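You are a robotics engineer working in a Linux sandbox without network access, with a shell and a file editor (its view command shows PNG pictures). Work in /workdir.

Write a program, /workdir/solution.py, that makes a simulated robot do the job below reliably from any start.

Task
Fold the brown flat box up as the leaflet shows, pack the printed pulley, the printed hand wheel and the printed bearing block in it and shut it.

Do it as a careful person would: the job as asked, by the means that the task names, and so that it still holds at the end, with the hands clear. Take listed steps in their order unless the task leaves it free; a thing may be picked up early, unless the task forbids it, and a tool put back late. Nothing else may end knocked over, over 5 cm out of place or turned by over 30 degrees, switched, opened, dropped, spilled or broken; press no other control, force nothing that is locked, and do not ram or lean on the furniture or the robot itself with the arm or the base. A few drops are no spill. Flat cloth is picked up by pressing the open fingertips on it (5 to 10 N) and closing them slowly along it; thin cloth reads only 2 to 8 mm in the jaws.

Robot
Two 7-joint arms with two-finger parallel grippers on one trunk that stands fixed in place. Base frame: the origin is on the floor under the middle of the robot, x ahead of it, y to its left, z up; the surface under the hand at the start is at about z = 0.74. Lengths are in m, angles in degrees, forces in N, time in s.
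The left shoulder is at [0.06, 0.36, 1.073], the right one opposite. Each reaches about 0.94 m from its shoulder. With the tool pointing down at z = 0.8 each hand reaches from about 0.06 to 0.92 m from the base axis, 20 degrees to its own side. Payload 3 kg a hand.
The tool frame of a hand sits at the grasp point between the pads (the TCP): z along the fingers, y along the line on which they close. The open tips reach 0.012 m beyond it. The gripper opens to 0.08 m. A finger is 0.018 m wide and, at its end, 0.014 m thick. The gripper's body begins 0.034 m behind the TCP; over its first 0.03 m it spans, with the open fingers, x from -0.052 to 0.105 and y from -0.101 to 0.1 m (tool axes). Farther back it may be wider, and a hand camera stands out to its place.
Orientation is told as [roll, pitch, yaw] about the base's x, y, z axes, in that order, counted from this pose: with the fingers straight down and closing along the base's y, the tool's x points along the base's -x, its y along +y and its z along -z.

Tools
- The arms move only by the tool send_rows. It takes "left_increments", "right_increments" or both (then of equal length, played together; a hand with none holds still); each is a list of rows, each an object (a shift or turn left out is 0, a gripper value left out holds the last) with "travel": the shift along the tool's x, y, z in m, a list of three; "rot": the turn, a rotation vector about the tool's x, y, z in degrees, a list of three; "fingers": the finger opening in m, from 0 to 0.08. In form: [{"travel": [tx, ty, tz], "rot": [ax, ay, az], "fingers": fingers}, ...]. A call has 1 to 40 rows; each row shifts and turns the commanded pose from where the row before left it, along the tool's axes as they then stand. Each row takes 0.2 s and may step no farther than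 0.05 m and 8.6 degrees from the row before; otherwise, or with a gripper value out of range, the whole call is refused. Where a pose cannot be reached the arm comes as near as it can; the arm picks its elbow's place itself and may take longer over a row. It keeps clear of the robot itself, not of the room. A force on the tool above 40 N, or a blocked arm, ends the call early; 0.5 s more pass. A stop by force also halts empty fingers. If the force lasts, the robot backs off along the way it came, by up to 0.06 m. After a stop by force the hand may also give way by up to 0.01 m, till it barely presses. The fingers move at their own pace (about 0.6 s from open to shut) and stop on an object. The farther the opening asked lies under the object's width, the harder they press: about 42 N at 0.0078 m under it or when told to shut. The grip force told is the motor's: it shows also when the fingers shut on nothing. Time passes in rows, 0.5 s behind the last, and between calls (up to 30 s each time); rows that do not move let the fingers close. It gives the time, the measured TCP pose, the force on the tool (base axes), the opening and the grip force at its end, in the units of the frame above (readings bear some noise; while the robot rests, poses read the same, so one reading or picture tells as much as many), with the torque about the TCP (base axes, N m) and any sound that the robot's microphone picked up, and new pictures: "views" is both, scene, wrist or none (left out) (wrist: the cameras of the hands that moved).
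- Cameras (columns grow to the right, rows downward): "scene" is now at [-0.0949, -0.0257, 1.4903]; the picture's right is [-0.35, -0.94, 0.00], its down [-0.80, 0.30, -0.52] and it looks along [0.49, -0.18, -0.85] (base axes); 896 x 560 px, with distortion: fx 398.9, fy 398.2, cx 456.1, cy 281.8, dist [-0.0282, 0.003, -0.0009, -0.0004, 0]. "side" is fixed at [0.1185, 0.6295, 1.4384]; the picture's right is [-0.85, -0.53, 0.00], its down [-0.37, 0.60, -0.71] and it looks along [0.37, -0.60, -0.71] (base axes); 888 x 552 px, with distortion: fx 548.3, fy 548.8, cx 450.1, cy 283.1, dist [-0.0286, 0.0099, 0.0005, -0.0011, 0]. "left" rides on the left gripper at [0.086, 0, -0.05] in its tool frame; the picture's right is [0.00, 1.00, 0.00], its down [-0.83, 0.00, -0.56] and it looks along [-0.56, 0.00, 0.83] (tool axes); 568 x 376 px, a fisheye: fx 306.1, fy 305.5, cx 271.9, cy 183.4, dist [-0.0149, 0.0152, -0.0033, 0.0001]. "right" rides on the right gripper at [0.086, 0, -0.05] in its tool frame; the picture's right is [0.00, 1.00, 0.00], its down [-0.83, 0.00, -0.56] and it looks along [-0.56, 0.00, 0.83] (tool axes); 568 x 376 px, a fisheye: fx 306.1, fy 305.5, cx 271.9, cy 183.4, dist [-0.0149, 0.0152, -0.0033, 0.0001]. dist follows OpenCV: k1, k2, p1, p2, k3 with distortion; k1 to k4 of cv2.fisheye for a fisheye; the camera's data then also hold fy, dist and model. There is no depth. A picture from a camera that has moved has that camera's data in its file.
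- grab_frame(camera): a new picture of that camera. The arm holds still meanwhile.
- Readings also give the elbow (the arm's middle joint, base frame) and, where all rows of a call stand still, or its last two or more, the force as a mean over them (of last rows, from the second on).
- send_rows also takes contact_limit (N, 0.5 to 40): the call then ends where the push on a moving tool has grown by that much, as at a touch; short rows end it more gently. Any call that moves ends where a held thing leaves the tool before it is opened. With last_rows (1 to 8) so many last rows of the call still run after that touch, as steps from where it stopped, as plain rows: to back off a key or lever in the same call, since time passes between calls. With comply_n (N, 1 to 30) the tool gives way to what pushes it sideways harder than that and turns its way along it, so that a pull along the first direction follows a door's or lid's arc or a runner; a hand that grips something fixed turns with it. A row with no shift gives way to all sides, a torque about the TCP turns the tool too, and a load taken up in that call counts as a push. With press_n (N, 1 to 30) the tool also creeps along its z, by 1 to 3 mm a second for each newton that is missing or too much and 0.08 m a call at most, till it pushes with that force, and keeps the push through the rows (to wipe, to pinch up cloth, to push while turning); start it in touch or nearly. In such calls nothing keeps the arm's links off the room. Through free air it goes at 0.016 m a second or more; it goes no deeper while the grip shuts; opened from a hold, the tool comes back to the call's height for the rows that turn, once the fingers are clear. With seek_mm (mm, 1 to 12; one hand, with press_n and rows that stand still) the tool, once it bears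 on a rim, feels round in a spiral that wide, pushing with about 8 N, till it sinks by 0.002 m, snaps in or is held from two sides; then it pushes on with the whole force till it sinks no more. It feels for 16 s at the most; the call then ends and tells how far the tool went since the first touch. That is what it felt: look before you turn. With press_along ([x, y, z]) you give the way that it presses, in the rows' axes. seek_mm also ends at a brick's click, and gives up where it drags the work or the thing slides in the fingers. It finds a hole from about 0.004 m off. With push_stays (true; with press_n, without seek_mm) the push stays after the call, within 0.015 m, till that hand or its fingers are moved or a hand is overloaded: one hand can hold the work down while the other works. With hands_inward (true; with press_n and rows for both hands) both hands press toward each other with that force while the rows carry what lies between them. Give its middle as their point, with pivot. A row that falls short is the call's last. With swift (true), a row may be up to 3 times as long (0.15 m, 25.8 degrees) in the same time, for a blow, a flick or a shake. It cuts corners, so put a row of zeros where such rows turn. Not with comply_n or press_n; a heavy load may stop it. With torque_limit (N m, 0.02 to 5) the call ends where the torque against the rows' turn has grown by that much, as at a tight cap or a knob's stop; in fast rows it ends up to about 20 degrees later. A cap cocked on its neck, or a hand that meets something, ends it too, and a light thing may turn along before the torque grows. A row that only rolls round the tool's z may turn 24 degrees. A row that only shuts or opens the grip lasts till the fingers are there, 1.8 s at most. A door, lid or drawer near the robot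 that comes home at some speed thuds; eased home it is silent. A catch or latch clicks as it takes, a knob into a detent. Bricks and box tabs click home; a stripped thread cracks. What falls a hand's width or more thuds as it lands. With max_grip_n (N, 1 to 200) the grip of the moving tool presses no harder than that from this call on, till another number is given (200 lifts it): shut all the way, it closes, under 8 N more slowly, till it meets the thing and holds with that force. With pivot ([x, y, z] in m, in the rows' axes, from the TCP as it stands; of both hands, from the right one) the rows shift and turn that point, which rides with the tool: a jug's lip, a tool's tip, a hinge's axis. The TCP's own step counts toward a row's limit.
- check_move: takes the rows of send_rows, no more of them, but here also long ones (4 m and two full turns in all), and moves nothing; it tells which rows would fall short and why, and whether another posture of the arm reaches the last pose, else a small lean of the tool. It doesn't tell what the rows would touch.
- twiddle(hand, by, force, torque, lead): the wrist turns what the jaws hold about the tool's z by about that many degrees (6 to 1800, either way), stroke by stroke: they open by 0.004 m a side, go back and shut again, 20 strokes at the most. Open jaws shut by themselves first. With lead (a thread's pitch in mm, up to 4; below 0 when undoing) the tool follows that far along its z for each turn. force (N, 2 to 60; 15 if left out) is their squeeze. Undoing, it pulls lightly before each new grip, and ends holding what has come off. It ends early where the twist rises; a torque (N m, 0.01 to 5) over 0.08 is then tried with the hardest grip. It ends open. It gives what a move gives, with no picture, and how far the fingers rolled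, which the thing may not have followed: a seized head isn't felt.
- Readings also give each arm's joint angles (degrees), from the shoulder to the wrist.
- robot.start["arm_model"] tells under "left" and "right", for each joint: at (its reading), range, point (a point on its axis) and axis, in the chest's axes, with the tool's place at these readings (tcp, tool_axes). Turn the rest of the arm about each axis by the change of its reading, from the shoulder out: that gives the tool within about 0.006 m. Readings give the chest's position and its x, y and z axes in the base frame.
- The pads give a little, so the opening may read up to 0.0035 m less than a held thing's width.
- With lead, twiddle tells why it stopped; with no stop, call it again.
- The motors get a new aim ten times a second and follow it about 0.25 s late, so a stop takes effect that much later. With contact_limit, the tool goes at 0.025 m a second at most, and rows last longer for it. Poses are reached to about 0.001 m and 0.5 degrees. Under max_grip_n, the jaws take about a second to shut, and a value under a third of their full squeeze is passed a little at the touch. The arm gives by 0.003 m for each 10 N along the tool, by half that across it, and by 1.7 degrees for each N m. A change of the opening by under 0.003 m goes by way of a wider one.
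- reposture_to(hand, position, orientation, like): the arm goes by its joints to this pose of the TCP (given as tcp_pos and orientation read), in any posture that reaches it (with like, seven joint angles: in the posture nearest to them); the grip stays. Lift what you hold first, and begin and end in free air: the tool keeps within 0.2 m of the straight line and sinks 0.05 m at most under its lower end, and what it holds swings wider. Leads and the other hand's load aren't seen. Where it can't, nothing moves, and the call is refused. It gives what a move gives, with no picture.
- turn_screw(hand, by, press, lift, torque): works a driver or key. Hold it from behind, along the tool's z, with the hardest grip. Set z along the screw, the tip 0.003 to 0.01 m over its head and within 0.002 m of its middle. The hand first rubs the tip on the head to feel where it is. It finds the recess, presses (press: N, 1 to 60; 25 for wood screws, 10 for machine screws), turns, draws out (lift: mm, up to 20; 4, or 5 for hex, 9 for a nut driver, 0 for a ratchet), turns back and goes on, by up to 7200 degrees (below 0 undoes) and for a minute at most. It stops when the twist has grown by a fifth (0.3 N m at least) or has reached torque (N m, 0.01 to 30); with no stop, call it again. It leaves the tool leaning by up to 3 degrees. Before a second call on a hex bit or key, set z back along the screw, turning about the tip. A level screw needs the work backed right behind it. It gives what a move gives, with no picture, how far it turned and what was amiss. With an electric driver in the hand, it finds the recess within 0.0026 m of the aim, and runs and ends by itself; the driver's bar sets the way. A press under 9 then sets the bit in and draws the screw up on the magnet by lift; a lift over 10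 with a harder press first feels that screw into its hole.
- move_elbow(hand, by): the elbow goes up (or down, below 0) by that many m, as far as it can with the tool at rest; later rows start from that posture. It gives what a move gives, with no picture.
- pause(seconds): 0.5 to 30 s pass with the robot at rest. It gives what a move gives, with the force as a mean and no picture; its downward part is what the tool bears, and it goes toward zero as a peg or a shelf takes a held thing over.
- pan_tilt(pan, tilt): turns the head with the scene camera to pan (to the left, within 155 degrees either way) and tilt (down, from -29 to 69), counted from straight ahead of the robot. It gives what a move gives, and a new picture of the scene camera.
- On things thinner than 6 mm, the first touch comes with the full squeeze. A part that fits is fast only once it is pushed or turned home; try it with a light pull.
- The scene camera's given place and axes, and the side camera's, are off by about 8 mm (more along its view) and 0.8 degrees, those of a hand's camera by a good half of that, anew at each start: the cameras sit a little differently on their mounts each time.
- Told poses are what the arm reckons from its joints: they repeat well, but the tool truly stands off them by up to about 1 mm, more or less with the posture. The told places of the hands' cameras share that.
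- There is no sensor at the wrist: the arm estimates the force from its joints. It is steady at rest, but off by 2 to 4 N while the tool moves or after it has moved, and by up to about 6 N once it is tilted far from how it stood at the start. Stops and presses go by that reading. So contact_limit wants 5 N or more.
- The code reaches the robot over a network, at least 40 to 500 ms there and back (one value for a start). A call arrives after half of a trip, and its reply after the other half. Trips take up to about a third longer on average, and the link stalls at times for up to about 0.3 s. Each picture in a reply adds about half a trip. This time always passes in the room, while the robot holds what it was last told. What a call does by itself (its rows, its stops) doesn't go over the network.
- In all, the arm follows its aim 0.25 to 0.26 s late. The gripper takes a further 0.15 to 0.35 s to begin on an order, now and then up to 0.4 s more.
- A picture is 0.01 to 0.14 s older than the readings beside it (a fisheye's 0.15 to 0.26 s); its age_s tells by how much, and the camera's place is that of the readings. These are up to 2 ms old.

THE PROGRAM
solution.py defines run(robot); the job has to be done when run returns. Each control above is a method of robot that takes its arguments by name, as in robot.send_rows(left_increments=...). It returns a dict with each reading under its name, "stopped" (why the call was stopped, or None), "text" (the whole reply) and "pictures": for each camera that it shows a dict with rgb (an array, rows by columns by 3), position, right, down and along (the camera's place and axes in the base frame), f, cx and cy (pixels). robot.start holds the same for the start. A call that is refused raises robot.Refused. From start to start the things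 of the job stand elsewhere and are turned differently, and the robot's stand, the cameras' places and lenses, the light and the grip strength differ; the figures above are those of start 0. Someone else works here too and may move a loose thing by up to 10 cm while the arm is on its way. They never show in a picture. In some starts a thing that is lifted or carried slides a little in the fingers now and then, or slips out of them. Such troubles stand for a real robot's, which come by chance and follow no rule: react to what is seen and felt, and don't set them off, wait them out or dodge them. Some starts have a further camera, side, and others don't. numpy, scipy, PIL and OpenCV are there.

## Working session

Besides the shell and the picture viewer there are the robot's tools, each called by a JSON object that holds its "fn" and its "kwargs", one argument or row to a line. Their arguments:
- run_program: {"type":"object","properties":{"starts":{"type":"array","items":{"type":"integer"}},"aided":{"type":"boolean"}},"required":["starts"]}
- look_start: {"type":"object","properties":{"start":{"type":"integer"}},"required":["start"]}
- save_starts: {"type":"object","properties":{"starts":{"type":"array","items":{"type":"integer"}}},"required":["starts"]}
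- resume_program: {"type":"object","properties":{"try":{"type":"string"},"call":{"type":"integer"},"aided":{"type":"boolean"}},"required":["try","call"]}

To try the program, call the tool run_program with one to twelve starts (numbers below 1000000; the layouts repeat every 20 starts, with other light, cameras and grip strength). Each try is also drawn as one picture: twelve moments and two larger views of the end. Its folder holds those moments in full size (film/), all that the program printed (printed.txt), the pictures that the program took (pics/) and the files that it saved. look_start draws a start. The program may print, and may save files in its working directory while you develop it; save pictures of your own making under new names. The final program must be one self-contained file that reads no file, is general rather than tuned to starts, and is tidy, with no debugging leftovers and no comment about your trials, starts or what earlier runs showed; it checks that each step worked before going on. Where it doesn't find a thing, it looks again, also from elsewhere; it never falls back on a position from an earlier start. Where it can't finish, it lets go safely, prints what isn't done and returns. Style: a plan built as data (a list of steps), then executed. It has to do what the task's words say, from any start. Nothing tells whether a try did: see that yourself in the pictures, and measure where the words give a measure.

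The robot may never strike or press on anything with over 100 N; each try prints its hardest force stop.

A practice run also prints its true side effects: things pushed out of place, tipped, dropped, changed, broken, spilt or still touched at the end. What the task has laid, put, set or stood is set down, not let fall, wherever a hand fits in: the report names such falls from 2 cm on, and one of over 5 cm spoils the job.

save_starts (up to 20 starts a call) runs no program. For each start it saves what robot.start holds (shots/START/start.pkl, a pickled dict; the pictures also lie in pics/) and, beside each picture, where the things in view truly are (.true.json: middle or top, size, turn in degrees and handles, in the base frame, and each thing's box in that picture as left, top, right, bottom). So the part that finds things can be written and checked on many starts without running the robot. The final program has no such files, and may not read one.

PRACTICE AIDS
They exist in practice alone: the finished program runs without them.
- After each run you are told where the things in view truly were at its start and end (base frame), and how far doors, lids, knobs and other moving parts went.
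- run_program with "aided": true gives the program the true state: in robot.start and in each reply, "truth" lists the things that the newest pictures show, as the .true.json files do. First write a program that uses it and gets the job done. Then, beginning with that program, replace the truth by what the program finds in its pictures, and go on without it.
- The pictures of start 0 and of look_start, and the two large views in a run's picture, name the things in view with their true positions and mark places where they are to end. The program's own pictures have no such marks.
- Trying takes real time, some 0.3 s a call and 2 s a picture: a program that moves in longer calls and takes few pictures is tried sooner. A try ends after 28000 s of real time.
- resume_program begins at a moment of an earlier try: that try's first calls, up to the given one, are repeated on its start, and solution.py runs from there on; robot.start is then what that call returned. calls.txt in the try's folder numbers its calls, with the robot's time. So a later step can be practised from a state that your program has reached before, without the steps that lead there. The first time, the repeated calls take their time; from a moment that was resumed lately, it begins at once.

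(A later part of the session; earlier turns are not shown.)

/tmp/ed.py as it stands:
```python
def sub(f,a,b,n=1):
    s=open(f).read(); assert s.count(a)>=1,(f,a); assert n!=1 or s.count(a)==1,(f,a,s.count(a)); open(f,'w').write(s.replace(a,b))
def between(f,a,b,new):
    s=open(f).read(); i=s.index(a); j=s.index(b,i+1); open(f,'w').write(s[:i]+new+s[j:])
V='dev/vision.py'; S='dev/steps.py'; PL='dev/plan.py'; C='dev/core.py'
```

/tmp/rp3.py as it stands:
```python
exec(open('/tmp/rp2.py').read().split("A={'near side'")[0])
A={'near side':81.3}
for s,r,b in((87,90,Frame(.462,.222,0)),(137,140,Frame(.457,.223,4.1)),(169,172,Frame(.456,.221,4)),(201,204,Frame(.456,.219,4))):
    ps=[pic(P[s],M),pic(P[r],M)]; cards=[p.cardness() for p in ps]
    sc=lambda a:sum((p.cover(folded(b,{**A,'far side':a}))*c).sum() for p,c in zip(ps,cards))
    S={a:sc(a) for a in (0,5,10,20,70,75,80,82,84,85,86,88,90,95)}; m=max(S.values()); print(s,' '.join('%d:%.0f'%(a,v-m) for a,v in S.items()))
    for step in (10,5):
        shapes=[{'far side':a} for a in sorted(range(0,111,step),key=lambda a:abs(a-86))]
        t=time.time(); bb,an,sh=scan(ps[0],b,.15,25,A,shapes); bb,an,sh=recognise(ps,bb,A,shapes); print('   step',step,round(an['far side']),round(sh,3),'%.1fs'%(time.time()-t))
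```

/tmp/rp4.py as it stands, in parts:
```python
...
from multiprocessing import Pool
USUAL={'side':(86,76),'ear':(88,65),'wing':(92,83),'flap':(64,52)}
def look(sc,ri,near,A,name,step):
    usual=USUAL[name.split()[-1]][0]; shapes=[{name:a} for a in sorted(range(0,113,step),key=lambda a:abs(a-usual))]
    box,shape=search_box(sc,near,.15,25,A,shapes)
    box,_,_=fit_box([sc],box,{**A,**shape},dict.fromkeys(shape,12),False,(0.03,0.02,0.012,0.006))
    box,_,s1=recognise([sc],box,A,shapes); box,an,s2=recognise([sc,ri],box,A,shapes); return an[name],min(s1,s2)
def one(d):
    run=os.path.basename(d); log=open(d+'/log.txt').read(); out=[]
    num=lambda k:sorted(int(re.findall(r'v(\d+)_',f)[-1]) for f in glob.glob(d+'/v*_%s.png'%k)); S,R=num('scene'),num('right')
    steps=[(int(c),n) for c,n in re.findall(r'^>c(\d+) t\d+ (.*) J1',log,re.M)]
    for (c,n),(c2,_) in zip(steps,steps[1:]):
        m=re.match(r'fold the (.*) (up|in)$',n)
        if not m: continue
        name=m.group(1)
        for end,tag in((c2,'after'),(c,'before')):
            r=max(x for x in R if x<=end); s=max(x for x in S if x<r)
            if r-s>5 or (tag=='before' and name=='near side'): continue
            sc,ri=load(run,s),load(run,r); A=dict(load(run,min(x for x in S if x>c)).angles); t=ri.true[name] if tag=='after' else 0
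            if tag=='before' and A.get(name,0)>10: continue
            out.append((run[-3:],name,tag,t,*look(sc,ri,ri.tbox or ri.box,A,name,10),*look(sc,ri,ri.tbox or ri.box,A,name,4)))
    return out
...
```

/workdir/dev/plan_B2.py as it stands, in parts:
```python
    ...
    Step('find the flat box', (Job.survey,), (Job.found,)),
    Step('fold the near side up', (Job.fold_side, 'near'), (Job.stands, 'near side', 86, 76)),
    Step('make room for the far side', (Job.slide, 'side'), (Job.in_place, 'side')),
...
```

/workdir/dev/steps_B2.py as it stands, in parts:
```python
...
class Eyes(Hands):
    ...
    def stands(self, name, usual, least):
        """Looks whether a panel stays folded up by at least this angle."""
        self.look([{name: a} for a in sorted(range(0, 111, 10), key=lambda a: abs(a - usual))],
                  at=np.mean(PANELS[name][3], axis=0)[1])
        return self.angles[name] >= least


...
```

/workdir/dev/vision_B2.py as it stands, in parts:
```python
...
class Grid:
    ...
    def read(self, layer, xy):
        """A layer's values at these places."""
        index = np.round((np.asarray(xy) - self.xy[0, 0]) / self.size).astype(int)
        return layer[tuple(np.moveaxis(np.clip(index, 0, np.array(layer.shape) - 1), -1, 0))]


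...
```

```bash
cd /workdir; python3 - <<'P'
exec(open('/tmp/ed.py').read())
sub(S,"sorted(range(0, 111, 10), key=lambda a: abs(a - usual))","sorted({usual, *range(0, 111, 10)}, key=lambda a: abs(a - usual))")
sub(PL,"side', 86, 76)","side', 85, 76)",2)
s=open('/tmp/rp4.py').read()
s=s.replace("'side':(86,76)","'side':(85,76)").replace("sorted(range(0,113,step),","sorted({usual,*range(0,111,10)},").replace("*look(sc,ri,ri.tbox or ri.box,A,name,10),*look(sc,ri,ri.tbox or ri.box,A,name,4)","*look(sc,ri,ri.tbox or ri.box,A,name,10)*2")
open('/tmp/rp5.py','w').write(s)
s=open('/tmp/rp3.py').read().replace("for step in (10,5)","for step in (10,)").replace("sorted(range(0,111,step),key=lambda a:abs(a-86))","sorted({85,*range(0,111,10)},key=lambda a:abs(a-85))")
open('/tmp/rp6.py','w').write(s)
P
OMP_NUM_THREADS=1 python3 /tmp/rp6.py | grep step; time OMP_NUM_THREADS=1 python3 /tmp/rp5.py
```

```text
   step 10 0 0.964 0.6s
   step 10 84 0.927 0.6s
   step 10 84 0.933 0.5s
   step 10 84 0.934 0.5s
400
after side 50 err10 0.7/1.6 err4 0.7/1.6 minshare 0.82 0.82
after ear 96 err10 1.3/6.3 err4 1.3/6.3 minshare 0.90 0.90
after wing 44 err10 0.5/9.9 err4 0.5/9.9 minshare 0.87 0.87
after flap 22 err10 0.5/1.2 err4 0.5/1.2 minshare 0.95 0.95
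before side 26 err10 0.3/1.0 err4 0.3/1.0 minshare 0.84 0.84
before ear 96 err10 1.2/88.0 err4 1.2/88.0 minshare 0.89 0.89
before wing 44 err10 0.9/3.6 err4 0.9/3.6 minshare 0.90 0.90
before flap 22 err10 1.4/11.8 err4 1.4/11.8 minshare 0.80 0.80
('123', 'near back ear', 'before') [ 0.   88.    0.95 88.    0.95]
('131', 'flap', 'before') [  0.   -11.76   0.8  -11.76   0.8 ]
('135', 'near wing', 'after') [ 93.9  103.82   0.93 103.82   0.93]
('100', 'near front ear', 'before') [ 0.   -8.76  0.89 -8.76  0.89]
('100', 'near back ear', 'before') [ 0.   88.    0.94 88.    0.94]
('100', 'far back ear', 'before') [ 0.   -8.04  0.94 -8.04  0.94]
('105', 'near wing', 'after') [ 93.1  101.82   0.93 101.82   0.93]
('113', 'near wing', 'after') [ 93.1  102.52   0.91 102.52   0.91]
real	2m51.431s
user	5m6.997s
sys	0m1.813s
```

```bash
cd /workdir && cmp solution.py dev/solution_067.py && echo same && diff dev/steps.py dev/steps_B2.py; diff dev/plan.py dev/plan_B2.py; ls dev; cat dev/build.sh; wc solution.py
```

```text
same
306c306
<         self.look([{name: a} for a in sorted({usual, *range(0, 111, 10)}, key=lambda a: abs(a - usual))],
---
>         self.look([{name: a} for a in sorted(range(0, 111, 10), key=lambda a: abs(a - usual))],
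9c9
<     Step('fold the near side up', (Job.fold_side, 'near'), (Job.stands, 'near side', 85, 76)),
---
>     Step('fold the near side up', (Job.fold_side, 'near'), (Job.stands, 'near side', 86, 76)),
11c11
<     Step('fold the far side up', (Job.fold_side, 'far'), (Job.stands, 'far side', 85, 76)),
---
>     Step('fold the far side up', (Job.fold_side, 'far'), (Job.stands, 'far side', 86, 76)),
both.py
build.sh
cam.py
clr.py
core.py
core_B2.py
core_v3.py
core_v4.py
core_v5.py
core_v6.py
core_v7.py
core_v8.py
ctrl.npy
dbg.py
dbg_v3.py
dry.py
e1.py
e2.py
e3.py
e4.py
e5.py
e6.py
e7.py
e8.py
e9.py
fake.py
faults.py
fitk.py
fitprobe.py
fitprobe2.py
fitprobe3.py
keyposes.py
kin.py
layouts.txt
lib0.py
lib1.py
m0.png
m1.png
montage.py
pairs.py
plan.py
plan_B1.py
plan_B2.py
plan_N.py
plan_v5.py
plan_v6.py
plan_v7.py
plan_v8.py
shots.py
show.sh
solution_058.py
solution_059.py
solution_067.py
steps.py
steps_B1.py
steps_B2.py
steps_N.py
steps_v1.py
steps_v2.py
steps_v3.py
steps_v4.py
steps_v5.py
steps_v6.py
steps_v7.py
steps_v8.py
t_all.py
t_fake.py
t_fake2.py
t_look.py
t_trace.py
vis.py
vision.py
vision_B1.py
vision_B2.py
vision_v4.py
vision_v5.py
vision_v6.py
vision_v7.py
vision_v8.py
x1.py
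#!/bin/bash
# build.sh final | build.sh dev [UNTIL [RUN:CALL ...]] : dev = with logging; RUN:CALL = moments that may be resumed (RUN like 049_start22)
cd /workdir
if [ "$1" = final ]; then cat dev/core.py dev/vision.py dev/steps.py dev/plan.py > solution.py; python3 -m py_compile solution.py; exit; fi
shift
python3 - "$@" > /tmp/head.py <<'P'
import sys,json,glob,os,re
print()
if sys.argv[1:] and sys.argv[1]: print('UNTIL=%s'%sys.argv[1])
if os.environ.get('TRIES'): print('ATTEMPTS=%s'%os.environ['TRIES'])
S=[]
for a in sys.argv[2:]:
    run,call=a.split(':'); call=int(call); d=glob.glob('runs/%s*'%run)[0]
    st=[j for j in map(json.loads,open(d+'/state.jsonl')) if j['call']<=call][-1]
    m=re.search(r'^-- %d \w+ \n(.*?)(?=^-- |\Z)'%call,open(d+'/text.txt').read(),re.S|re.M); c=m and re.search(r'clock: ([\d.]+)',m.group(1))
    k=call
    while not c:
        k-=1; c=re.search(r'^-- %d \w+ \nclock: ([\d.]+)'%k,open(d+'/text.txt').read(),re.M)
    S.append((float(c.group(1)),call,st))
print('STATES=%r'%S)
P
cat dev/core.py dev/vision.py dev/steps.py dev/plan.py /tmp/head.py dev/dbg.py $EXTRA > solution.py; python3 -m py_compile solution.py
 1439  9117 76026 solution.py
```

```bash
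cd /workdir && dev/build.sh final && cp solution.py dev/solution_068.py && diff solution.py dev/solution_067.py; cat dev/plan.py; ls runs | tail -30
```

```text
836c836
<         self.look([{name: a} for a in sorted({usual, *range(0, 111, 10)}, key=lambda a: abs(a - usual))],
---
>         self.look([{name: a} for a in sorted(range(0, 111, 10), key=lambda a: abs(a - usual))],
1398c1398
<     Step('fold the near side up', (Job.fold_side, 'near'), (Job.stands, 'near side', 85, 76)),
---
>     Step('fold the near side up', (Job.fold_side, 'near'), (Job.stands, 'near side', 86, 76)),
1400c1400
<     Step('fold the far side up', (Job.fold_side, 'far'), (Job.stands, 'far side', 85, 76)),
---
>     Step('fold the far side up', (Job.fold_side, 'far'), (Job.stands, 'far side', 86, 76)),


# ---------------------------------------------------------------- the plan

# A step's action and its check are each a method of the job, followed by its arguments.
Step = namedtuple('Step', 'name action check')
PLAN = [
    Step('find the flat box', (Job.survey,), (Job.found,)),
    Step('fold the near side up', (Job.fold_side, 'near'), (Job.stands, 'near side', 85, 76)),
    Step('make room for the far side', (Job.slide, 'side'), (Job.in_place, 'side')),
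    Step('fold the far side up', (Job.fold_side, 'far'), (Job.stands, 'far side', 85, 76)),
    Step('make room for the ears', (Job.slide, 'ears'), (Job.in_place, 'ears')),
    *[Step(f'fold the {where} {end} ear in', (Job.fold_ear, where, end), (Job.stands, f'{where} {end} ear', 88, 65))
      for end in ALONG for where in ACROSS],
    Step('raise the front wall', (Job.raise_front,), (Job.front_raised,)),
    Step('roll the front wall over and lock it', (Job.roll_front,), (Job.front_locked,)),
    Step('raise the back wall', (Job.raise_back,), (Job.leans, 20, 60)),
    *[Step(f'pack the {name}', (Job.pack, name), (Job.packed, name)) for name in PARTS],
    Step('make room for the wings', (Job.slide, 'wings'), (Job.in_place, 'wings')),
    Step('lay the lid back', (Job.lay_lid,), (Job.leans, -6, 6)),
    Step('fold the far wing in', (Job.fold_far_wing,), (Job.stands, 'far wing', 92, 83)),
    Step('fold the near wing in', (Job.fold_near_wing,), (Job.stands, 'near wing', 92, 83)),
    Step('make room for the lid', (Job.slide, 'lid'), (Job.in_place, 'lid')),
    Step('fold the flap in', (Job.fold_flap,), (Job.stands, 'flap', 64, 52)),
    Step('shut the lid', (Job.shut,), (Job.is_shut,)),
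]
ATTEMPTS = 5


def attempt(job, step, *tasks):
    """Runs tasks up to the first trouble, after which the hands let go; gives the last one's answer."""
    try:
        return [method(job, *arguments) for method, *arguments in tasks][-1]
    except (Trouble, job.robot.Refused) as trouble:
        print(f'{step.name}: {trouble}')
        job.let_go()


def run(robot):
    job = Job(robot)
    for number, step in enumerate(PLAN):
        for _ in range(ATTEMPTS):
            attempt(job, step, (Job.keep_in_place,), step.action)
            if attempt(job, step, step.check):
                break
        else:
            job.let_go()
            print('Not done:', '; '.join(left.name for left in PLAN[number:]))
            return
    print('The box is folded, packed and shut.')
060_start101
061_start101
062_start101
063_start101
064_start120
064_start122
064_start123
064_start125
064_start126
064_start127
064_start128
064_start129
064_start131
064_start132
064_start135
064_start138
065_start132
066_start132
067_start241
067_start243
067_start245
067_start246
067_start247
067_start250
067_start252
067_start253
067_start255
067_start257
067_start259
067_start260
```

{"fn": "run_program", "kwargs": {
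  "starts": [242,244,248,249,251,254,256,258,267,270,275,278],
  "aided": false
}}

```text
start 242: the program ran to its end; ended at 1088 s after 552 calls; force stops 0; side effects: none; picture: runs/068_start242/film.png
truly, at the start (base frame, m): brown flat box middle [0.466, 0.125, 0.741], turned 25.0 degrees; printed pulley middle [0.415, -0.152, 0.75], turned 15.0 degrees; brown flat box inside top [0.465, 0.127, 0.743], turned 25.0 degrees; printed hand wheel middle [0.559, -0.13, 0.75], turned 149.0 degrees; printed bearing block middle [0.698, -0.115, 0.75], turned -3.0 degrees; brown flat box right side middle [0.568, 0.172, 0.741], turned to -0.0 degrees (shut 90.0, open 0.0); brown flat box back wall middle [0.417, 0.232, 0.741], turned to -0.0 degrees (shut 90.0, open 0.0); brown flat box front wall middle [0.514, 0.018, 0.741], turned to -0.0 degrees (shut 90.0, open 0.0); brown flat box right back ear middle [0.519, 0.278, 0.741], turned to 0.0 degrees (shut 90.0, open 0.0); brown flat box right front ear middle [0.616, 0.065, 0.741], turned to -0.0 degrees (shut 90.0, open 0.0); brown flat box wall top middle [0.526, -0.008, 0.741], turned to -0.0 degrees (shut 90.0, open 0.0); brown flat box left side middle [0.364, 0.078, 0.741], turned to 0.0 degrees (shut 90.0, open 0.0); brown flat box inner wall middle [0.538, -0.034, 0.741], turned to -0.0 degrees (shut 90.0, open 0.0); brown flat box left back ear middle [0.315, 0.185, 0.741], turned to 0.0 degrees (shut 90.0, open 0.0); brown flat box left front ear middle [0.413, -0.028, 0.741], turned to -0.0 degrees (shut 90.0, open 0.0); brown flat box lid middle [0.37, 0.334, 0.741], turned to -0.0 degrees (shut 90.0, open 0.0)
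truly, at the end (base frame, m): brown flat box middle [0.469, -0.01, 0.741], turned 0.0 degrees; printed pulley middle [0.43, 0.017, 0.753], turned 9.0 degrees; brown flat box inside top [0.469, -0.008, 0.743], turned 0.0 degrees; printed hand wheel middle [0.51, 0.016, 0.753], turned 142.0 degrees; printed bearing block middle [0.466, -0.041, 0.753], turned 0.0 degrees; cloth tray middle [0.6, -0.36, 0.76], turned -90.0 degrees; brown flat box wall top middle [0.469, -0.099, 0.793], turned to 87.4 degrees (shut 90.0, open 0.0); brown flat box right front ear middle [0.527, -0.099, 0.767], turned to 89.6 degrees (shut 90.0, open 0.0); brown flat box front wall middle [0.469, -0.102, 0.767], turned to 89.4 degrees (shut 90.0, open 0.0); brown flat box inner wall middle [0.469, -0.095, 0.768], turned to 91.8 degrees (shut 90.0, open 0.0); brown flat box lid flap middle [0.469, -0.09, 0.765], turned to 85.9 degrees (shut 90.0, open 0.0); brown flat box left front ear middle [0.412, -0.098, 0.767], turned to 89.6 degrees (shut 90.0, open 0.0); brown flat box right side middle [0.556, -0.01, 0.767], turned to 89.6 degrees (shut 90.0, open 0.0); brown flat box right lid wing middle [0.551, -0.006, 0.769], turned to 92.4 degrees (shut 90.0, open 0.0); brown flat box lid middle [0.469, -0.004, 0.789], turned to 93.9 degrees (shut 90.0, open 0.0); brown flat box left lid wing middle [0.389, -0.006, 0.769], turned to 93.6 degrees (shut 90.0, open 0.0)
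truly, parts that move: brown flat box right side turns from 90 (shut) to 0 (open) degrees: -0 at the start, -0 to 139.1 on the way, 89.6 at the end; brown flat box back wall turns from 90 (shut) to 0 (open) degrees: -0 at the start, -2.6 to 90.5 on the way, 88.2 at the end; brown flat box front wall turns from 90 (shut) to 0 (open) degrees: -0 at the start, -0 to 90.6 on the way, 89.4 at the end; brown flat box right back ear turns from 90 (shut) to 0 (open) degrees: 0 at the start, -9.3 to 151.1 on the way, 89.5 at the end; brown flat box right front ear turns from 90 (shut) to 0 (open) degrees: -0 at the start, -9.4 to 150.9 on the way, 89.6 at the end; brown flat box wall top turns from 90 (shut) to 0 (open) degrees: -0 at the start, -1.1 to 98.4 on the way, 87.4 at the end; brown flat box left side turns from 90 (shut) to 0 (open) degrees: 0 at the start, 0 to 141.1 on the way, 89.4 at the end; brown flat box inner wall turns from 90 (shut) to 0 (open) degrees: -0 at the start, -0.7 to 107.2 on the way, 91.8 at the end
The box is folded, packed and shut.

start 244: the program ran to its end; ended at 1140 s after 565 calls; force stops 0; side effects: none; picture: runs/068_start244/film.png
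truly, at the start (base frame, m): brown flat box middle [0.518, 0.104, 0.741], turned -8.0 degrees; printed pulley middle [0.4, -0.256, 0.75], turned -48.0 degrees; brown flat box inside top [0.518, 0.105, 0.743], turned -8.0 degrees; printed hand wheel middle [0.506, -0.191, 0.75], turned 146.0 degrees; printed bearing block middle [0.721, -0.094, 0.75], turned 88.0 degrees; brown flat box back wall middle [0.535, 0.22, 0.741], turned to -0.0 degrees (shut 90.0, open 0.0); brown flat box right back ear middle [0.646, 0.203, 0.741], turned to 0.0 degrees (shut 90.0, open 0.0); brown flat box right side middle [0.629, 0.087, 0.741], turned to 0.0 degrees (shut 90.0, open 0.0); brown flat box left back ear middle [0.424, 0.235, 0.741], turned to 0.0 degrees (shut 90.0, open 0.0); brown flat box left side middle [0.407, 0.12, 0.741], turned to 0.0 degrees (shut 90.0, open 0.0); brown flat box lid middle [0.551, 0.33, 0.741], turned to 0.0 degrees (shut 90.0, open 0.0); brown flat box front wall middle [0.501, -0.012, 0.741], turned to -0.0 degrees (shut 90.0, open 0.0); cloth tray middle [0.6, -0.46, 0.76], turned -90.0 degrees; brown flat box right lid wing middle [0.652, 0.319, 0.741], turned to 0.0 degrees (shut 90.0, open 0.0); brown flat box right front ear middle [0.612, -0.029, 0.741], turned to -0.0 degrees (shut 90.0, open 0.0); brown flat box wall top middle [0.497, -0.041, 0.741], turned to -0.0 degrees (shut 90.0, open 0.0)
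truly, at the end (base frame, m): brown flat box middle [0.467, -0.073, 0.741], turned 0.0 degrees; printed pulley middle [0.425, -0.046, 0.753], turned -46.0 degrees; brown flat box inside top [0.467, -0.071, 0.743], turned 0.0 degrees; printed hand wheel middle [0.504, -0.046, 0.753], turned 139.0 degrees; printed bearing block middle [0.464, -0.102, 0.753], turned 0.0 degrees; brown flat box wall top middle [0.467, -0.161, 0.793], turned to 89.0 degrees (shut 90.0, open 0.0); brown flat box right front ear middle [0.525, -0.161, 0.767], turned to 89.6 degrees (shut 90.0, open 0.0); brown flat box front wall middle [0.467, -0.165, 0.767], turned to 89.4 degrees (shut 90.0, open 0.0); brown flat box inner wall middle [0.467, -0.158, 0.767], turned to 90.2 degrees (shut 90.0, open 0.0); brown flat box lid flap middle [0.467, -0.153, 0.765], turned to 85.3 degrees (shut 90.0, open 0.0); cloth tray middle [0.6, -0.46, 0.76], turned -90.0 degrees; brown flat box left front ear middle [0.41, -0.161, 0.767], turned to 89.6 degrees (shut 90.0, open 0.0); brown flat box right side middle [0.554, -0.073, 0.767], turned to 89.6 degrees (shut 90.0, open 0.0); brown flat box right lid wing middle [0.549, -0.069, 0.769], turned to 92.1 degrees (shut 90.0, open 0.0); brown flat box lid middle [0.467, -0.066, 0.789], turned to 94.5 degrees (shut 90.0, open 0.0); brown flat box left lid wing middle [0.386, -0.068, 0.769], turned to 92.0 degrees (shut 90.0, open 0.0)
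truly, parts that move: brown flat box back wall turns from 90 (shut) to 0 (open) degrees: -0 at the start, -1.3 to 90.5 on the way, 87.7 at the end; brown flat box right back ear turns from 90 (shut) to 0 (open) degrees: 0 at the start, -8.5 to 150.6 on the way, 89.5 at the end; brown flat box right side turns from 90 (shut) to 0 (open) degrees: 0 at the start, 0 to 138.7 on the way, 89.6 at the end; brown flat box left back ear turns from 90 (shut) to 0 (open) degrees: 0 at the start, -16 to 151 on the way, 89.5 at the end; brown flat box left side turns from 90 (shut) to 0 (open) degrees: 0 at the start, 0 to 141.9 on the way, 89.8 at the end; brown flat box lid turns from 90 (shut) to 0 (open) degrees: 0 at the start, -1.5 to 94.5 on the way, 94.5 at the end; brown flat box front wall turns from 90 (shut) to 0 (open) degrees: -0 at the start, -0.1 to 90.5 on the way, 89.4 at the end; brown flat box right lid wing turns from 90 (shut) to 0 (open) degrees: 0 at the start, 0 to 156.1 on the way, 92.1 at the end
The box is folded, packed and shut.

start 248: the program ran to its end; ended at 1107 s after 578 calls; force stops 0; side effects: none; picture: runs/068_start248/film.png
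truly, at the start (base frame, m): brown flat box middle [0.474, 0.153, 0.741], turned -4.0 degrees; printed pulley middle [0.322, -0.022, 0.75], turned -141.0 degrees; brown flat box inside top [0.474, 0.155, 0.743], turned -4.0 degrees; printed hand wheel middle [0.454, -0.104, 0.75], turned 96.0 degrees; printed bearing block middle [0.615, -0.074, 0.75], turned -101.0 degrees; brown flat box back wall middle [0.482, 0.27, 0.741], turned to -0.0 degrees (shut 90.0, open 0.0); cloth tray middle [0.55, -0.36, 0.76], turned -90.0 degrees; brown flat box right back ear middle [0.594, 0.262, 0.741], turned to 0.0 degrees (shut 90.0, open 0.0); box leaflet middle [0.744, 0.329, 0.873], turned -91.0 degrees; brown flat box lid middle [0.489, 0.382, 0.741], turned to 0.0 degrees (shut 90.0, open 0.0); brown flat box right lid wing middle [0.591, 0.379, 0.741], turned to 0.0 degrees (shut 90.0, open 0.0); brown flat box right side middle [0.586, 0.146, 0.741], turned to 0.0 degrees (shut 90.0, open 0.0); brown flat box left back ear middle [0.37, 0.277, 0.741], turned to 0.0 degrees (shut 90.0, open 0.0); brown flat box left lid wing middle [0.388, 0.392, 0.741], turned to 0.0 degrees (shut 90.0, open 0.0); brown flat box inner wall middle [0.463, -0.021, 0.741], turned to 0.0 degrees (shut 90.0, open 0.0); brown flat box left side middle [0.362, 0.161, 0.741], turned to 0.0 degrees (shut 90.0, open 0.0)
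truly, at the end (base frame, m): brown flat box middle [0.471, -0.022, 0.741], turned 0.0 degrees; printed pulley middle [0.427, 0.003, 0.753], turned -142.0 degrees; brown flat box inside top [0.471, -0.02, 0.743], turned 0.0 degrees; printed hand wheel middle [0.508, 0.004, 0.753], turned 95.0 degrees; printed bearing block middle [0.469, -0.053, 0.753], turned -180.0 degrees; cloth tray middle [0.55, -0.36, 0.76], turned -90.0 degrees; brown flat box wall top middle [0.471, -0.11, 0.793], turned to 88.4 degrees (shut 90.0, open 0.0); brown flat box right front ear middle [0.528, -0.11, 0.767], turned to 89.6 degrees (shut 90.0, open 0.0); brown flat box front wall middle [0.471, -0.114, 0.767], turned to 89.4 degrees (shut 90.0, open 0.0); brown flat box inner wall middle [0.471, -0.107, 0.768], turned to 90.8 degrees (shut 90.0, open 0.0); box leaflet middle [0.744, 0.329, 0.873], turned -91.0 degrees; brown flat box lid flap middle [0.471, -0.102, 0.765], turned to 85.8 degrees (shut 90.0, open 0.0); brown flat box left front ear middle [0.414, -0.11, 0.767], turned to 89.6 degrees (shut 90.0, open 0.0); brown flat box right side middle [0.558, -0.022, 0.767], turned to 89.6 degrees (shut 90.0, open 0.0); brown flat box lid middle [0.471, -0.015, 0.789], turned to 94.0 degrees (shut 90.0, open 0.0); brown flat box right lid wing middle [0.552, -0.018, 0.769], turned to 92.6 degrees (shut 90.0, open 0.0)
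truly, parts that move: brown flat box back wall turns from 90 (shut) to 0 (open) degrees: -0 at the start, -2.5 to 90.5 on the way, 88.1 at the end; brown flat box right back ear turns from 90 (shut) to 0 (open) degrees: 0 at the start, -20.4 to 150.7 on the way, 89.5 at the end; brown flat box lid turns from 90 (shut) to 0 (open) degrees: 0 at the start, -1.6 to 94 on the way, 94 at the end; brown flat box right lid wing turns from 90 (shut) to 0 (open) degrees: 0 at the start, 0 to 157.2 on the way, 92.6 at the end; brown flat box right side turns from 90 (shut) to 0 (open) degrees: 0 at the start, 0 to 143.5 on the way, 89.6 at the end; brown flat box left back ear turns from 90 (shut) to 0 (open) degrees: 0 at the start, -14.4 to 150 on the way, 89.5 at the end; brown flat box left lid wing turns from 90 (shut) to 0 (open) degrees: 0 at the start, 0 to 155.6 on the way, 91.8 at the end; brown flat box inner wall turns from 90 (shut) to 0 (open) degrees: 0 at the start, -0.8 to 109 on the way, 90.8 at the end
The box is folded, packed and shut.

start 249: the program ran to its end; ended at 1117 s after 583 calls; force stops 2, the hardest at 42 N; side effects: none; picture: runs/068_start249/film.png
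truly, at the start (base frame, m): brown flat box middle [0.425, 0.117, 0.741], turned 10.0 degrees; printed pulley middle [0.607, -0.095, 0.75], turned -88.0 degrees; brown flat box inside top [0.425, 0.119, 0.743], turned 10.0 degrees; printed hand wheel middle [0.494, -0.202, 0.75], turned -50.0 degrees; printed bearing block middle [0.665, -0.013, 0.75], turned 104.0 degrees; cloth tray middle [0.55, -0.36, 0.76], turned -90.0 degrees; brown flat box right back ear middle [0.515, 0.252, 0.741], turned to 0.0 degrees (shut 90.0, open 0.0); brown flat box right lid wing middle [0.484, 0.364, 0.741], turned to 0.0 degrees (shut 90.0, open 0.0); box leaflet middle [0.768, 0.288, 0.873], turned -107.0 degrees; brown flat box inner wall middle [0.456, -0.055, 0.741], turned to 0.0 degrees (shut 90.0, open 0.0); brown flat box back wall middle [0.404, 0.233, 0.741], turned to -0.0 degrees (shut 90.0, open 0.0); brown flat box lid middle [0.384, 0.343, 0.741], turned to 0.0 degrees (shut 90.0, open 0.0); brown flat box right side middle [0.536, 0.137, 0.741], turned to 0.0 degrees (shut 90.0, open 0.0); brown flat box wall top middle [0.451, -0.027, 0.741], turned to -0.0 degrees (shut 90.0, open 0.0); brown flat box right front ear middle [0.556, 0.022, 0.741], turned to -0.0 degrees (shut 90.0, open 0.0); brown flat box front wall middle [0.446, 0.002, 0.741], turned to -0.0 degrees (shut 90.0, open 0.0)
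truly, at the end (base frame, m): brown flat box middle [0.471, -0.013, 0.741], turned 0.0 degrees; printed pulley middle [0.43, 0.015, 0.753], turned -89.0 degrees; brown flat box inside top [0.471, -0.012, 0.743], turned 0.0 degrees; printed hand wheel middle [0.509, 0.014, 0.753], turned -97.0 degrees; printed bearing block middle [0.47, -0.043, 0.753], turned -1.0 degrees; cloth tray middle [0.55, -0.36, 0.76], turned -90.0 degrees; brown flat box wall top middle [0.471, -0.102, 0.793], turned to 89.2 degrees (shut 90.0, open 0.0); brown flat box right front ear middle [0.528, -0.102, 0.767], turned to 89.6 degrees (shut 90.0, open 0.0); brown flat box front wall middle [0.471, -0.105, 0.767], turned to 89.4 degrees (shut 90.0, open 0.0); brown flat box inner wall middle [0.471, -0.098, 0.767], turned to 90.0 degrees (shut 90.0, open 0.0); brown flat box lid flap middle [0.471, -0.094, 0.765], turned to 85.5 degrees (shut 90.0, open 0.0); brown flat box left front ear middle [0.413, -0.102, 0.767], turned to 89.6 degrees (shut 90.0, open 0.0); box leaflet middle [0.768, 0.288, 0.873], turned -107.0 degrees; brown flat box right side middle [0.558, -0.014, 0.767], turned to 89.6 degrees (shut 90.0, open 0.0); brown flat box right lid wing middle [0.552, -0.009, 0.769], turned to 92.3 degrees (shut 90.0, open 0.0); brown flat box lid middle [0.471, -0.006, 0.789], turned to 94.3 degrees (shut 90.0, open 0.0)
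truly, parts that move: brown flat box right back ear turns from 90 (shut) to 0 (open) degrees: 0 at the start, -13.2 to 151.8 on the way, 89.8 at the end; brown flat box right lid wing turns from 90 (shut) to 0 (open) degrees: 0 at the start, 0 to 157.1 on the way, 92.3 at the end; brown flat box inner wall turns from 90 (shut) to 0 (open) degrees: 0 at the start, -0.8 to 106.3 on the way, 90 at the end; brown flat box back wall turns from 90 (shut) to 0 (open) degrees: -0 at the start, -1.3 to 90.5 on the way, 87.8 at the end; brown flat box lid turns from 90 (shut) to 0 (open) degrees: 0 at the start, -1.4 to 94.3 on the way, 94.3 at the end; brown flat box right side turns from 90 (shut) to 0 (open) degrees: 0 at the start, 0 to 141 on the way, 89.6 at the end; brown flat box wall top turns from 90 (shut) to 0 (open) degrees: -0 at the start, -1.2 to 98.1 on the way, 89.2 at the end; brown flat box right front ear turns from 90 (shut) to 0 (open) degrees: -0 at the start, -13.2 to 150.3 on the way, 89.6 at the end
The box is folded, packed and shut.

start 251: the program ran to its end; ended at 1248 s after 569 calls; force stops 0; side effects: none; picture: runs/068_start251/film.png
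truly, at the start (base frame, m): brown flat box middle [0.504, 0.071, 0.741], turned 24.0 degrees; printed pulley middle [0.504, -0.215, 0.75], turned 12.0 degrees; brown flat box inside top [0.504, 0.073, 0.743], turned 24.0 degrees; printed hand wheel middle [0.642, -0.23, 0.75], turned -98.0 degrees; printed bearing block middle [0.632, -0.155, 0.75], turned 180.0 degrees; brown flat box right back ear middle [0.561, 0.223, 0.741], turned to 0.0 degrees (shut 90.0, open 0.0); brown flat box right side middle [0.607, 0.116, 0.741], turned to -0.0 degrees (shut 90.0, open 0.0); brown flat box back wall middle [0.458, 0.179, 0.741], turned to -0.0 degrees (shut 90.0, open 0.0); brown flat box right lid wing middle [0.505, 0.325, 0.741], turned to 0.0 degrees (shut 90.0, open 0.0); brown flat box lid middle [0.413, 0.281, 0.741], turned to -0.0 degrees (shut 90.0, open 0.0); brown flat box right front ear middle [0.654, 0.008, 0.741], turned to -0.0 degrees (shut 90.0, open 0.0); brown flat box left back ear middle [0.355, 0.134, 0.741], turned to 0.0 degrees (shut 90.0, open 0.0); cloth tray middle [0.6, -0.46, 0.76], turned -90.0 degrees; brown flat box front wall middle [0.551, -0.036, 0.741], turned to -0.0 degrees (shut 90.0, open 0.0); brown flat box left front ear middle [0.449, -0.081, 0.741], turned to -0.0 degrees (shut 90.0, open 0.0); brown flat box left side middle [0.402, 0.026, 0.741], turned to 0.0 degrees (shut 90.0, open 0.0)
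truly, at the end (base frame, m): brown flat box middle [0.472, -0.074, 0.741], turned 0.0 degrees; printed pulley middle [0.429, -0.047, 0.753], turned 6.0 degrees; brown flat box inside top [0.472, -0.072, 0.743], turned 0.0 degrees; printed hand wheel middle [0.509, -0.047, 0.753], turned -149.0 degrees; printed bearing block middle [0.472, -0.104, 0.753], turned 180.0 degrees; brown flat box wall top middle [0.472, -0.162, 0.793], turned to 88.4 degrees (shut 90.0, open 0.0); brown flat box right front ear middle [0.529, -0.162, 0.767], turned to 89.6 degrees (shut 90.0, open 0.0); brown flat box front wall middle [0.472, -0.165, 0.767], turned to 89.4 degrees (shut 90.0, open 0.0); brown flat box inner wall middle [0.472, -0.158, 0.768], turned to 90.8 degrees (shut 90.0, open 0.0); brown flat box lid flap middle [0.472, -0.154, 0.765], turned to 86.0 degrees (shut 90.0, open 0.0); cloth tray middle [0.6, -0.46, 0.76], turned -90.0 degrees; brown flat box left front ear middle [0.414, -0.162, 0.767], turned to 89.6 degrees (shut 90.0, open 0.0); brown flat box right side middle [0.559, -0.074, 0.767], turned to 89.6 degrees (shut 90.0, open 0.0); brown flat box lid middle [0.472, -0.067, 0.789], turned to 93.9 degrees (shut 90.0, open 0.0); brown flat box right lid wing middle [0.553, -0.07, 0.769], turned to 92.7 degrees (shut 90.0, open 0.0); brown flat box left lid wing middle [0.391, -0.069, 0.769], turned to 92.8 degrees (shut 90.0, open 0.0)
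truly, parts that move: brown flat box right back ear turns from 90 (shut) to 0 (open) degrees: 0 at the start, -10.7 to 150.3 on the way, 90.3 at the end; brown flat box right side turns from 90 (shut) to 0 (open) degrees: -0 at the start, -0 to 139.8 on the way, 89.6 at the end; brown flat box back wall turns from 90 (shut) to 0 (open) degrees: -0 at the start, -2.2 to 90.5 on the way, 88.3 at the end; brown flat box right lid wing turns from 90 (shut) to 0 (open) degrees: 0 at the start, 0 to 156.6 on the way, 92.7 at the end; brown flat box lid turns from 90 (shut) to 0 (open) degrees: -0 at the start, -2.5 to 93.9 on the way, 93.9 at the end; brown flat box right front ear turns from 90 (shut) to 0 (open) degrees: -0 at the start, -10.7 to 151.3 on the way, 89.6 at the end; brown flat box left back ear turns from 90 (shut) to 0 (open) degrees: 0 at the start, -12.5 to 149.9 on the way, 90.3 at the end; brown flat box front wall turns from 90 (shut) to 0 (open) degrees: -0 at the start, -0 to 90.9 on the way, 89.4 at the end
The box is folded, packed and shut.

start 254: the program ran to its end; ended at 1170 s after 559 calls; force stops 1, the hardest at 40 N; side effects: none; picture: runs/068_start254/film.png
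truly, at the start (base frame, m): brown flat box middle [0.514, 0.09, 0.741], turned 19.0 degrees; printed pulley middle [0.399, -0.136, 0.75], turned 107.0 degrees; brown flat box inside top [0.514, 0.092, 0.743], turned 19.0 degrees; printed hand wheel middle [0.51, -0.175, 0.75], turned 3.0 degrees; printed bearing block middle [0.639, -0.158, 0.75], turned 139.0 degrees; brown flat box right side middle [0.62, 0.127, 0.741], turned to 0.0 degrees (shut 90.0, open 0.0); brown flat box right back ear middle [0.582, 0.237, 0.741], turned to 0.0 degrees (shut 90.0, open 0.0); box leaflet middle [0.856, 0.057, 0.873], turned -88.0 degrees; cloth tray middle [0.55, -0.41, 0.76], turned -90.0 degrees; brown flat box back wall middle [0.476, 0.201, 0.741], turned to -0.0 degrees (shut 90.0, open 0.0); brown flat box right front ear middle [0.658, 0.016, 0.741], turned to -0.0 degrees (shut 90.0, open 0.0); brown flat box right lid wing middle [0.535, 0.343, 0.741], turned to 0.0 degrees (shut 90.0, open 0.0); brown flat box left front ear middle [0.447, -0.057, 0.741], turned to -0.0 degrees (shut 90.0, open 0.0); brown flat box lid middle [0.44, 0.307, 0.741], turned to 0.0 degrees (shut 90.0, open 0.0); brown flat box front wall middle [0.552, -0.021, 0.741], turned to -0.0 degrees (shut 90.0, open 0.0); brown flat box inner wall middle [0.571, -0.075, 0.741], turned to 0.0 degrees (shut 90.0, open 0.0)
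truly, at the end (base frame, m): brown flat box middle [0.47, -0.065, 0.741], turned 0.0 degrees; printed pulley middle [0.431, -0.039, 0.753], turned 102.0 degrees; brown flat box inside top [0.47, -0.063, 0.743], turned 0.0 degrees; printed hand wheel middle [0.507, -0.038, 0.753], turned -3.0 degrees; printed bearing block middle [0.468, -0.096, 0.753], turned -180.0 degrees; brown flat box wall top middle [0.471, -0.153, 0.793], turned to 88.2 degrees (shut 90.0, open 0.0); cloth tray middle [0.55, -0.41, 0.76], turned -90.0 degrees; brown flat box right front ear middle [0.528, -0.153, 0.767], turned to 89.6 degrees (shut 90.0, open 0.0); brown flat box front wall middle [0.471, -0.157, 0.767], turned to 89.4 degrees (shut 90.0, open 0.0); brown flat box inner wall middle [0.471, -0.15, 0.768], turned to 91.0 degrees (shut 90.0, open 0.0); brown flat box lid flap middle [0.471, -0.145, 0.765], turned to 86.0 degrees (shut 90.0, open 0.0); brown flat box left front ear middle [0.413, -0.153, 0.767], turned to 89.6 degrees (shut 90.0, open 0.0); brown flat box right side middle [0.557, -0.065, 0.767], turned to 89.6 degrees (shut 90.0, open 0.0); brown flat box lid middle [0.47, -0.058, 0.789], turned to 93.9 degrees (shut 90.0, open 0.0); brown flat box right lid wing middle [0.551, -0.061, 0.769], turned to 92.5 degrees (shut 90.0, open 0.0); brown flat box left lid wing middle [0.389, -0.061, 0.769], turned to 93.2 degrees (shut 90.0, open 0.0)
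truly, parts that move: brown flat box right side turns from 90 (shut) to 0 (open) degrees: 0 at the start, 0 to 139 on the way, 89.6 at the end; brown flat box right back ear turns from 90 (shut) to 0 (open) degrees: 0 at the start, -9.1 to 151.8 on the way, 90.4 at the end; brown flat box back wall turns from 90 (shut) to 0 (open) degrees: -0 at the start, -2 to 90.5 on the way, 88.3 at the end; brown flat box right front ear turns from 90 (shut) to 0 (open) degrees: -0 at the start, -9.1 to 150.4 on the way, 89.6 at the end; brown flat box right lid wing turns from 90 (shut) to 0 (open) degrees: 0 at the start, 0 to 156.5 on the way, 92.5 at the end; brown flat box left front ear turns from 90 (shut) to 0 (open) degrees: -0 at the start, -6.6 to 151 on the way, 89.6 at the end; brown flat box lid turns from 90 (shut) to 0 (open) degrees: 0 at the start, -2.5 to 93.9 on the way, 93.9 at the end; brown flat box front wall turns from 90 (shut) to 0 (open) degrees: -0 at the start, -2.2 to 90.5 on the way, 89.4 at the end
The box is folded, packed and shut.

start 256: the program ran to its end; ended at 1059 s after 567 calls; force stops 0; side effects: none; picture: runs/068_start256/film.png
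truly, at the start (base frame, m): brown flat box middle [0.441, 0.073, 0.741], turned -8.0 degrees; printed pulley middle [0.598, -0.199, 0.75], turned 79.0 degrees; brown flat box inside top [0.441, 0.075, 0.743], turned -8.0 degrees; printed hand wheel middle [0.49, -0.208, 0.75], turned 126.0 degrees; printed bearing block middle [0.356, -0.19, 0.75], turned 83.0 degrees; brown flat box right side middle [0.552, 0.056, 0.741], turned to 0.0 degrees (shut 90.0, open 0.0); brown flat box back wall middle [0.458, 0.189, 0.741], turned to -0.0 degrees (shut 90.0, open 0.0); brown flat box front wall middle [0.424, -0.043, 0.741], turned to -0.0 degrees (shut 90.0, open 0.0); brown flat box right back ear middle [0.569, 0.172, 0.741], turned to 0.0 degrees (shut 90.0, open 0.0); brown flat box right front ear middle [0.535, -0.06, 0.741], turned to -0.0 degrees (shut 90.0, open 0.0); brown flat box left side middle [0.33, 0.089, 0.741], turned to 0.0 degrees (shut 90.0, open 0.0); brown flat box wall top middle [0.42, -0.072, 0.741], turned to -0.0 degrees (shut 90.0, open 0.0); brown flat box inner wall middle [0.415, -0.1, 0.741], turned to 0.0 degrees (shut 90.0, open 0.0); brown flat box left back ear middle [0.348, 0.205, 0.741], turned to 0.0 degrees (shut 90.0, open 0.0); brown flat box left front ear middle [0.313, -0.027, 0.741], turned to -0.0 degrees (shut 90.0, open 0.0); cloth tray middle [0.55, -0.46, 0.76], turned -90.0 degrees
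truly, at the end (base frame, m): brown flat box middle [0.467, -0.073, 0.741], turned 0.0 degrees; printed pulley middle [0.427, -0.048, 0.753], turned 74.0 degrees; brown flat box inside top [0.467, -0.072, 0.743], turned 0.0 degrees; printed hand wheel middle [0.505, -0.047, 0.753], turned 121.0 degrees; printed bearing block middle [0.466, -0.103, 0.753], turned 0.0 degrees; brown flat box wall top middle [0.467, -0.162, 0.793], turned to 89.5 degrees (shut 90.0, open 0.0); brown flat box right front ear middle [0.524, -0.162, 0.767], turned to 89.6 degrees (shut 90.0, open 0.0); brown flat box front wall middle [0.467, -0.165, 0.767], turned to 89.4 degrees (shut 90.0, open 0.0); brown flat box inner wall middle [0.467, -0.158, 0.767], turned to 89.7 degrees (shut 90.0, open 0.0); brown flat box lid flap middle [0.467, -0.154, 0.765], turned to 85.6 degrees (shut 90.0, open 0.0); cloth tray middle [0.55, -0.46, 0.76], turned -90.0 degrees; brown flat box left front ear middle [0.409, -0.161, 0.767], turned to 89.6 degrees (shut 90.0, open 0.0); brown flat box right side middle [0.554, -0.074, 0.767], turned to 89.6 degrees (shut 90.0, open 0.0); brown flat box right lid wing middle [0.548, -0.069, 0.769], turned to 92.8 degrees (shut 90.0, open 0.0); brown flat box lid middle [0.467, -0.066, 0.789], turned to 94.2 degrees (shut 90.0, open 0.0); brown flat box left lid wing middle [0.386, -0.069, 0.769], turned to 92.1 degrees (shut 90.0, open 0.0)
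truly, parts that move: brown flat box right side turns from 90 (shut) to 0 (open) degrees: 0 at the start, 0 to 138.6 on the way, 89.6 at the end; brown flat box back wall turns from 90 (shut) to 0 (open) degrees: -0 at the start, -2.6 to 90.5 on the way, 87.9 at the end; brown flat box front wall turns from 90 (shut) to 0 (open) degrees: -0 at the start, -1.4 to 91.4 on the way, 89.4 at the end; brown flat box right back ear turns from 90 (shut) to 0 (open) degrees: 0 at the start, -8.2 to 151.2 on the way, 89.9 at the end; brown flat box right front ear turns from 90 (shut) to 0 (open) degrees: -0 at the start, -8.2 to 150.8 on the way, 89.6 at the end; brown flat box left side turns from 90 (shut) to 0 (open) degrees: 0 at the start, 0 to 141.2 on the way, 89.2 at the end; brown flat box wall top turns from 90 (shut) to 0 (open) degrees: -0 at the start, -1 to 98.2 on the way, 89.5 at the end; brown flat box inner wall turns from 90 (shut) to 0 (open) degrees: 0 at the start, -0.7 to 105.6 on the way, 89.7 at the end
The box is folded, packed and shut.

start 258: the program ran to its end; ended at 1058 s after 562 calls; force stops 0; side effects: none; picture: runs/068_start258/film.png
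truly, at the start (base frame, m): brown flat box middle [0.398, 0.236, 0.741], turned 6.0 degrees; printed pulley middle [0.562, -0.146, 0.75], turned -159.0 degrees; brown flat box inside top [0.398, 0.238, 0.743], turned 6.0 degrees; printed hand wheel middle [0.374, -0.085, 0.75], turned -14.0 degrees; printed bearing block middle [0.326, -0.181, 0.75], turned -1.0 degrees; box leaflet middle [0.809, 0.218, 0.873], turned -91.0 degrees; brown flat box inner wall middle [0.417, 0.063, 0.741], turned to 0.0 degrees (shut 90.0, open 0.0); brown flat box right side middle [0.51, 0.248, 0.741], turned to 0.0 degrees (shut 90.0, open 0.0); brown flat box wall top middle [0.414, 0.091, 0.741], turned to -0.0 degrees (shut 90.0, open 0.0); brown flat box right back ear middle [0.497, 0.364, 0.741], turned to 0.0 degrees (shut 90.0, open 0.0); cloth tray middle [0.55, -0.36, 0.76], turned -90.0 degrees; brown flat box right front ear middle [0.523, 0.131, 0.741], turned to -0.0 degrees (shut 90.0, open 0.0); brown flat box front wall middle [0.411, 0.12, 0.741], turned to -0.0 degrees (shut 90.0, open 0.0); brown flat box back wall middle [0.386, 0.353, 0.741], turned to -0.0 degrees (shut 90.0, open 0.0); brown flat box right lid wing middle [0.475, 0.478, 0.741], turned to 0.0 degrees (shut 90.0, open 0.0); brown flat box left front ear middle [0.3, 0.107, 0.741], turned to -0.0 degrees (shut 90.0, open 0.0)
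truly, at the end (base frame, m): brown flat box middle [0.471, -0.01, 0.741], turned 0.0 degrees; printed pulley middle [0.433, 0.017, 0.753], turned -164.0 degrees; brown flat box inside top [0.471, -0.008, 0.743], turned 0.0 degrees; printed hand wheel middle [0.51, 0.015, 0.753], turned -16.0 degrees; printed bearing block middle [0.47, -0.041, 0.753], turned -1.0 degrees; cloth tray middle [0.55, -0.36, 0.76], turned -90.0 degrees; brown flat box wall top middle [0.471, -0.098, 0.793], turned to 89.1 degrees (shut 90.0, open 0.0); brown flat box right front ear middle [0.528, -0.098, 0.767], turned to 89.6 degrees (shut 90.0, open 0.0); brown flat box front wall middle [0.471, -0.102, 0.767], turned to 89.4 degrees (shut 90.0, open 0.0); brown flat box inner wall middle [0.471, -0.094, 0.767], turned to 90.1 degrees (shut 90.0, open 0.0); brown flat box lid flap middle [0.471, -0.09, 0.765], turned to 85.7 degrees (shut 90.0, open 0.0); brown flat box left front ear middle [0.414, -0.098, 0.767], turned to 89.6 degrees (shut 90.0, open 0.0); brown flat box right side middle [0.558, -0.01, 0.767], turned to 89.6 degrees (shut 90.0, open 0.0); brown flat box right lid wing middle [0.552, -0.006, 0.769], turned to 92.4 degrees (shut 90.0, open 0.0); brown flat box lid middle [0.471, -0.003, 0.789], turned to 94.1 degrees (shut 90.0, open 0.0); tray panel middle [0.705, -0.59, 0.765], turned -90.0 degrees
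truly, parts that move: brown flat box inner wall turns from 90 (shut) to 0 (open) degrees: 0 at the start, -0.7 to 107.6 on the way, 90.1 at the end; brown flat box right side turns from 90 (shut) to 0 (open) degrees: 0 at the start, 0 to 140.9 on the way, 89.6 at the end; brown flat box wall top turns from 90 (shut) to 0 (open) degrees: -0 at the start, -1.1 to 98.3 on the way, 89.1 at the end; brown flat box right back ear turns from 90 (shut) to 0 (open) degrees: 0 at the start, -13.1 to 151.4 on the way, 90 at the end; brown flat box right front ear turns from 90 (shut) to 0 (open) degrees: -0 at the start, -13.2 to 151.4 on the way, 89.6 at the end; brown flat box front wall turns from 90 (shut) to 0 (open) degrees: -0 at the start, -2.3 to 90.6 on the way, 89.4 at the end; brown flat box back wall turns from 90 (shut) to 0 (open) degrees: -0 at the start, -1.4 to 90.5 on the way, 88 at the end; brown flat box right lid wing turns from 90 (shut) to 0 (open) degrees: 0 at the start, 0 to 156.7 on the way, 92.4 at the end
The box is folded, packed and shut.

start 267: the program ran to its end; ended at 1114 s after 582 calls; force stops 0; side effects: none; picture: runs/068_start267/film.png
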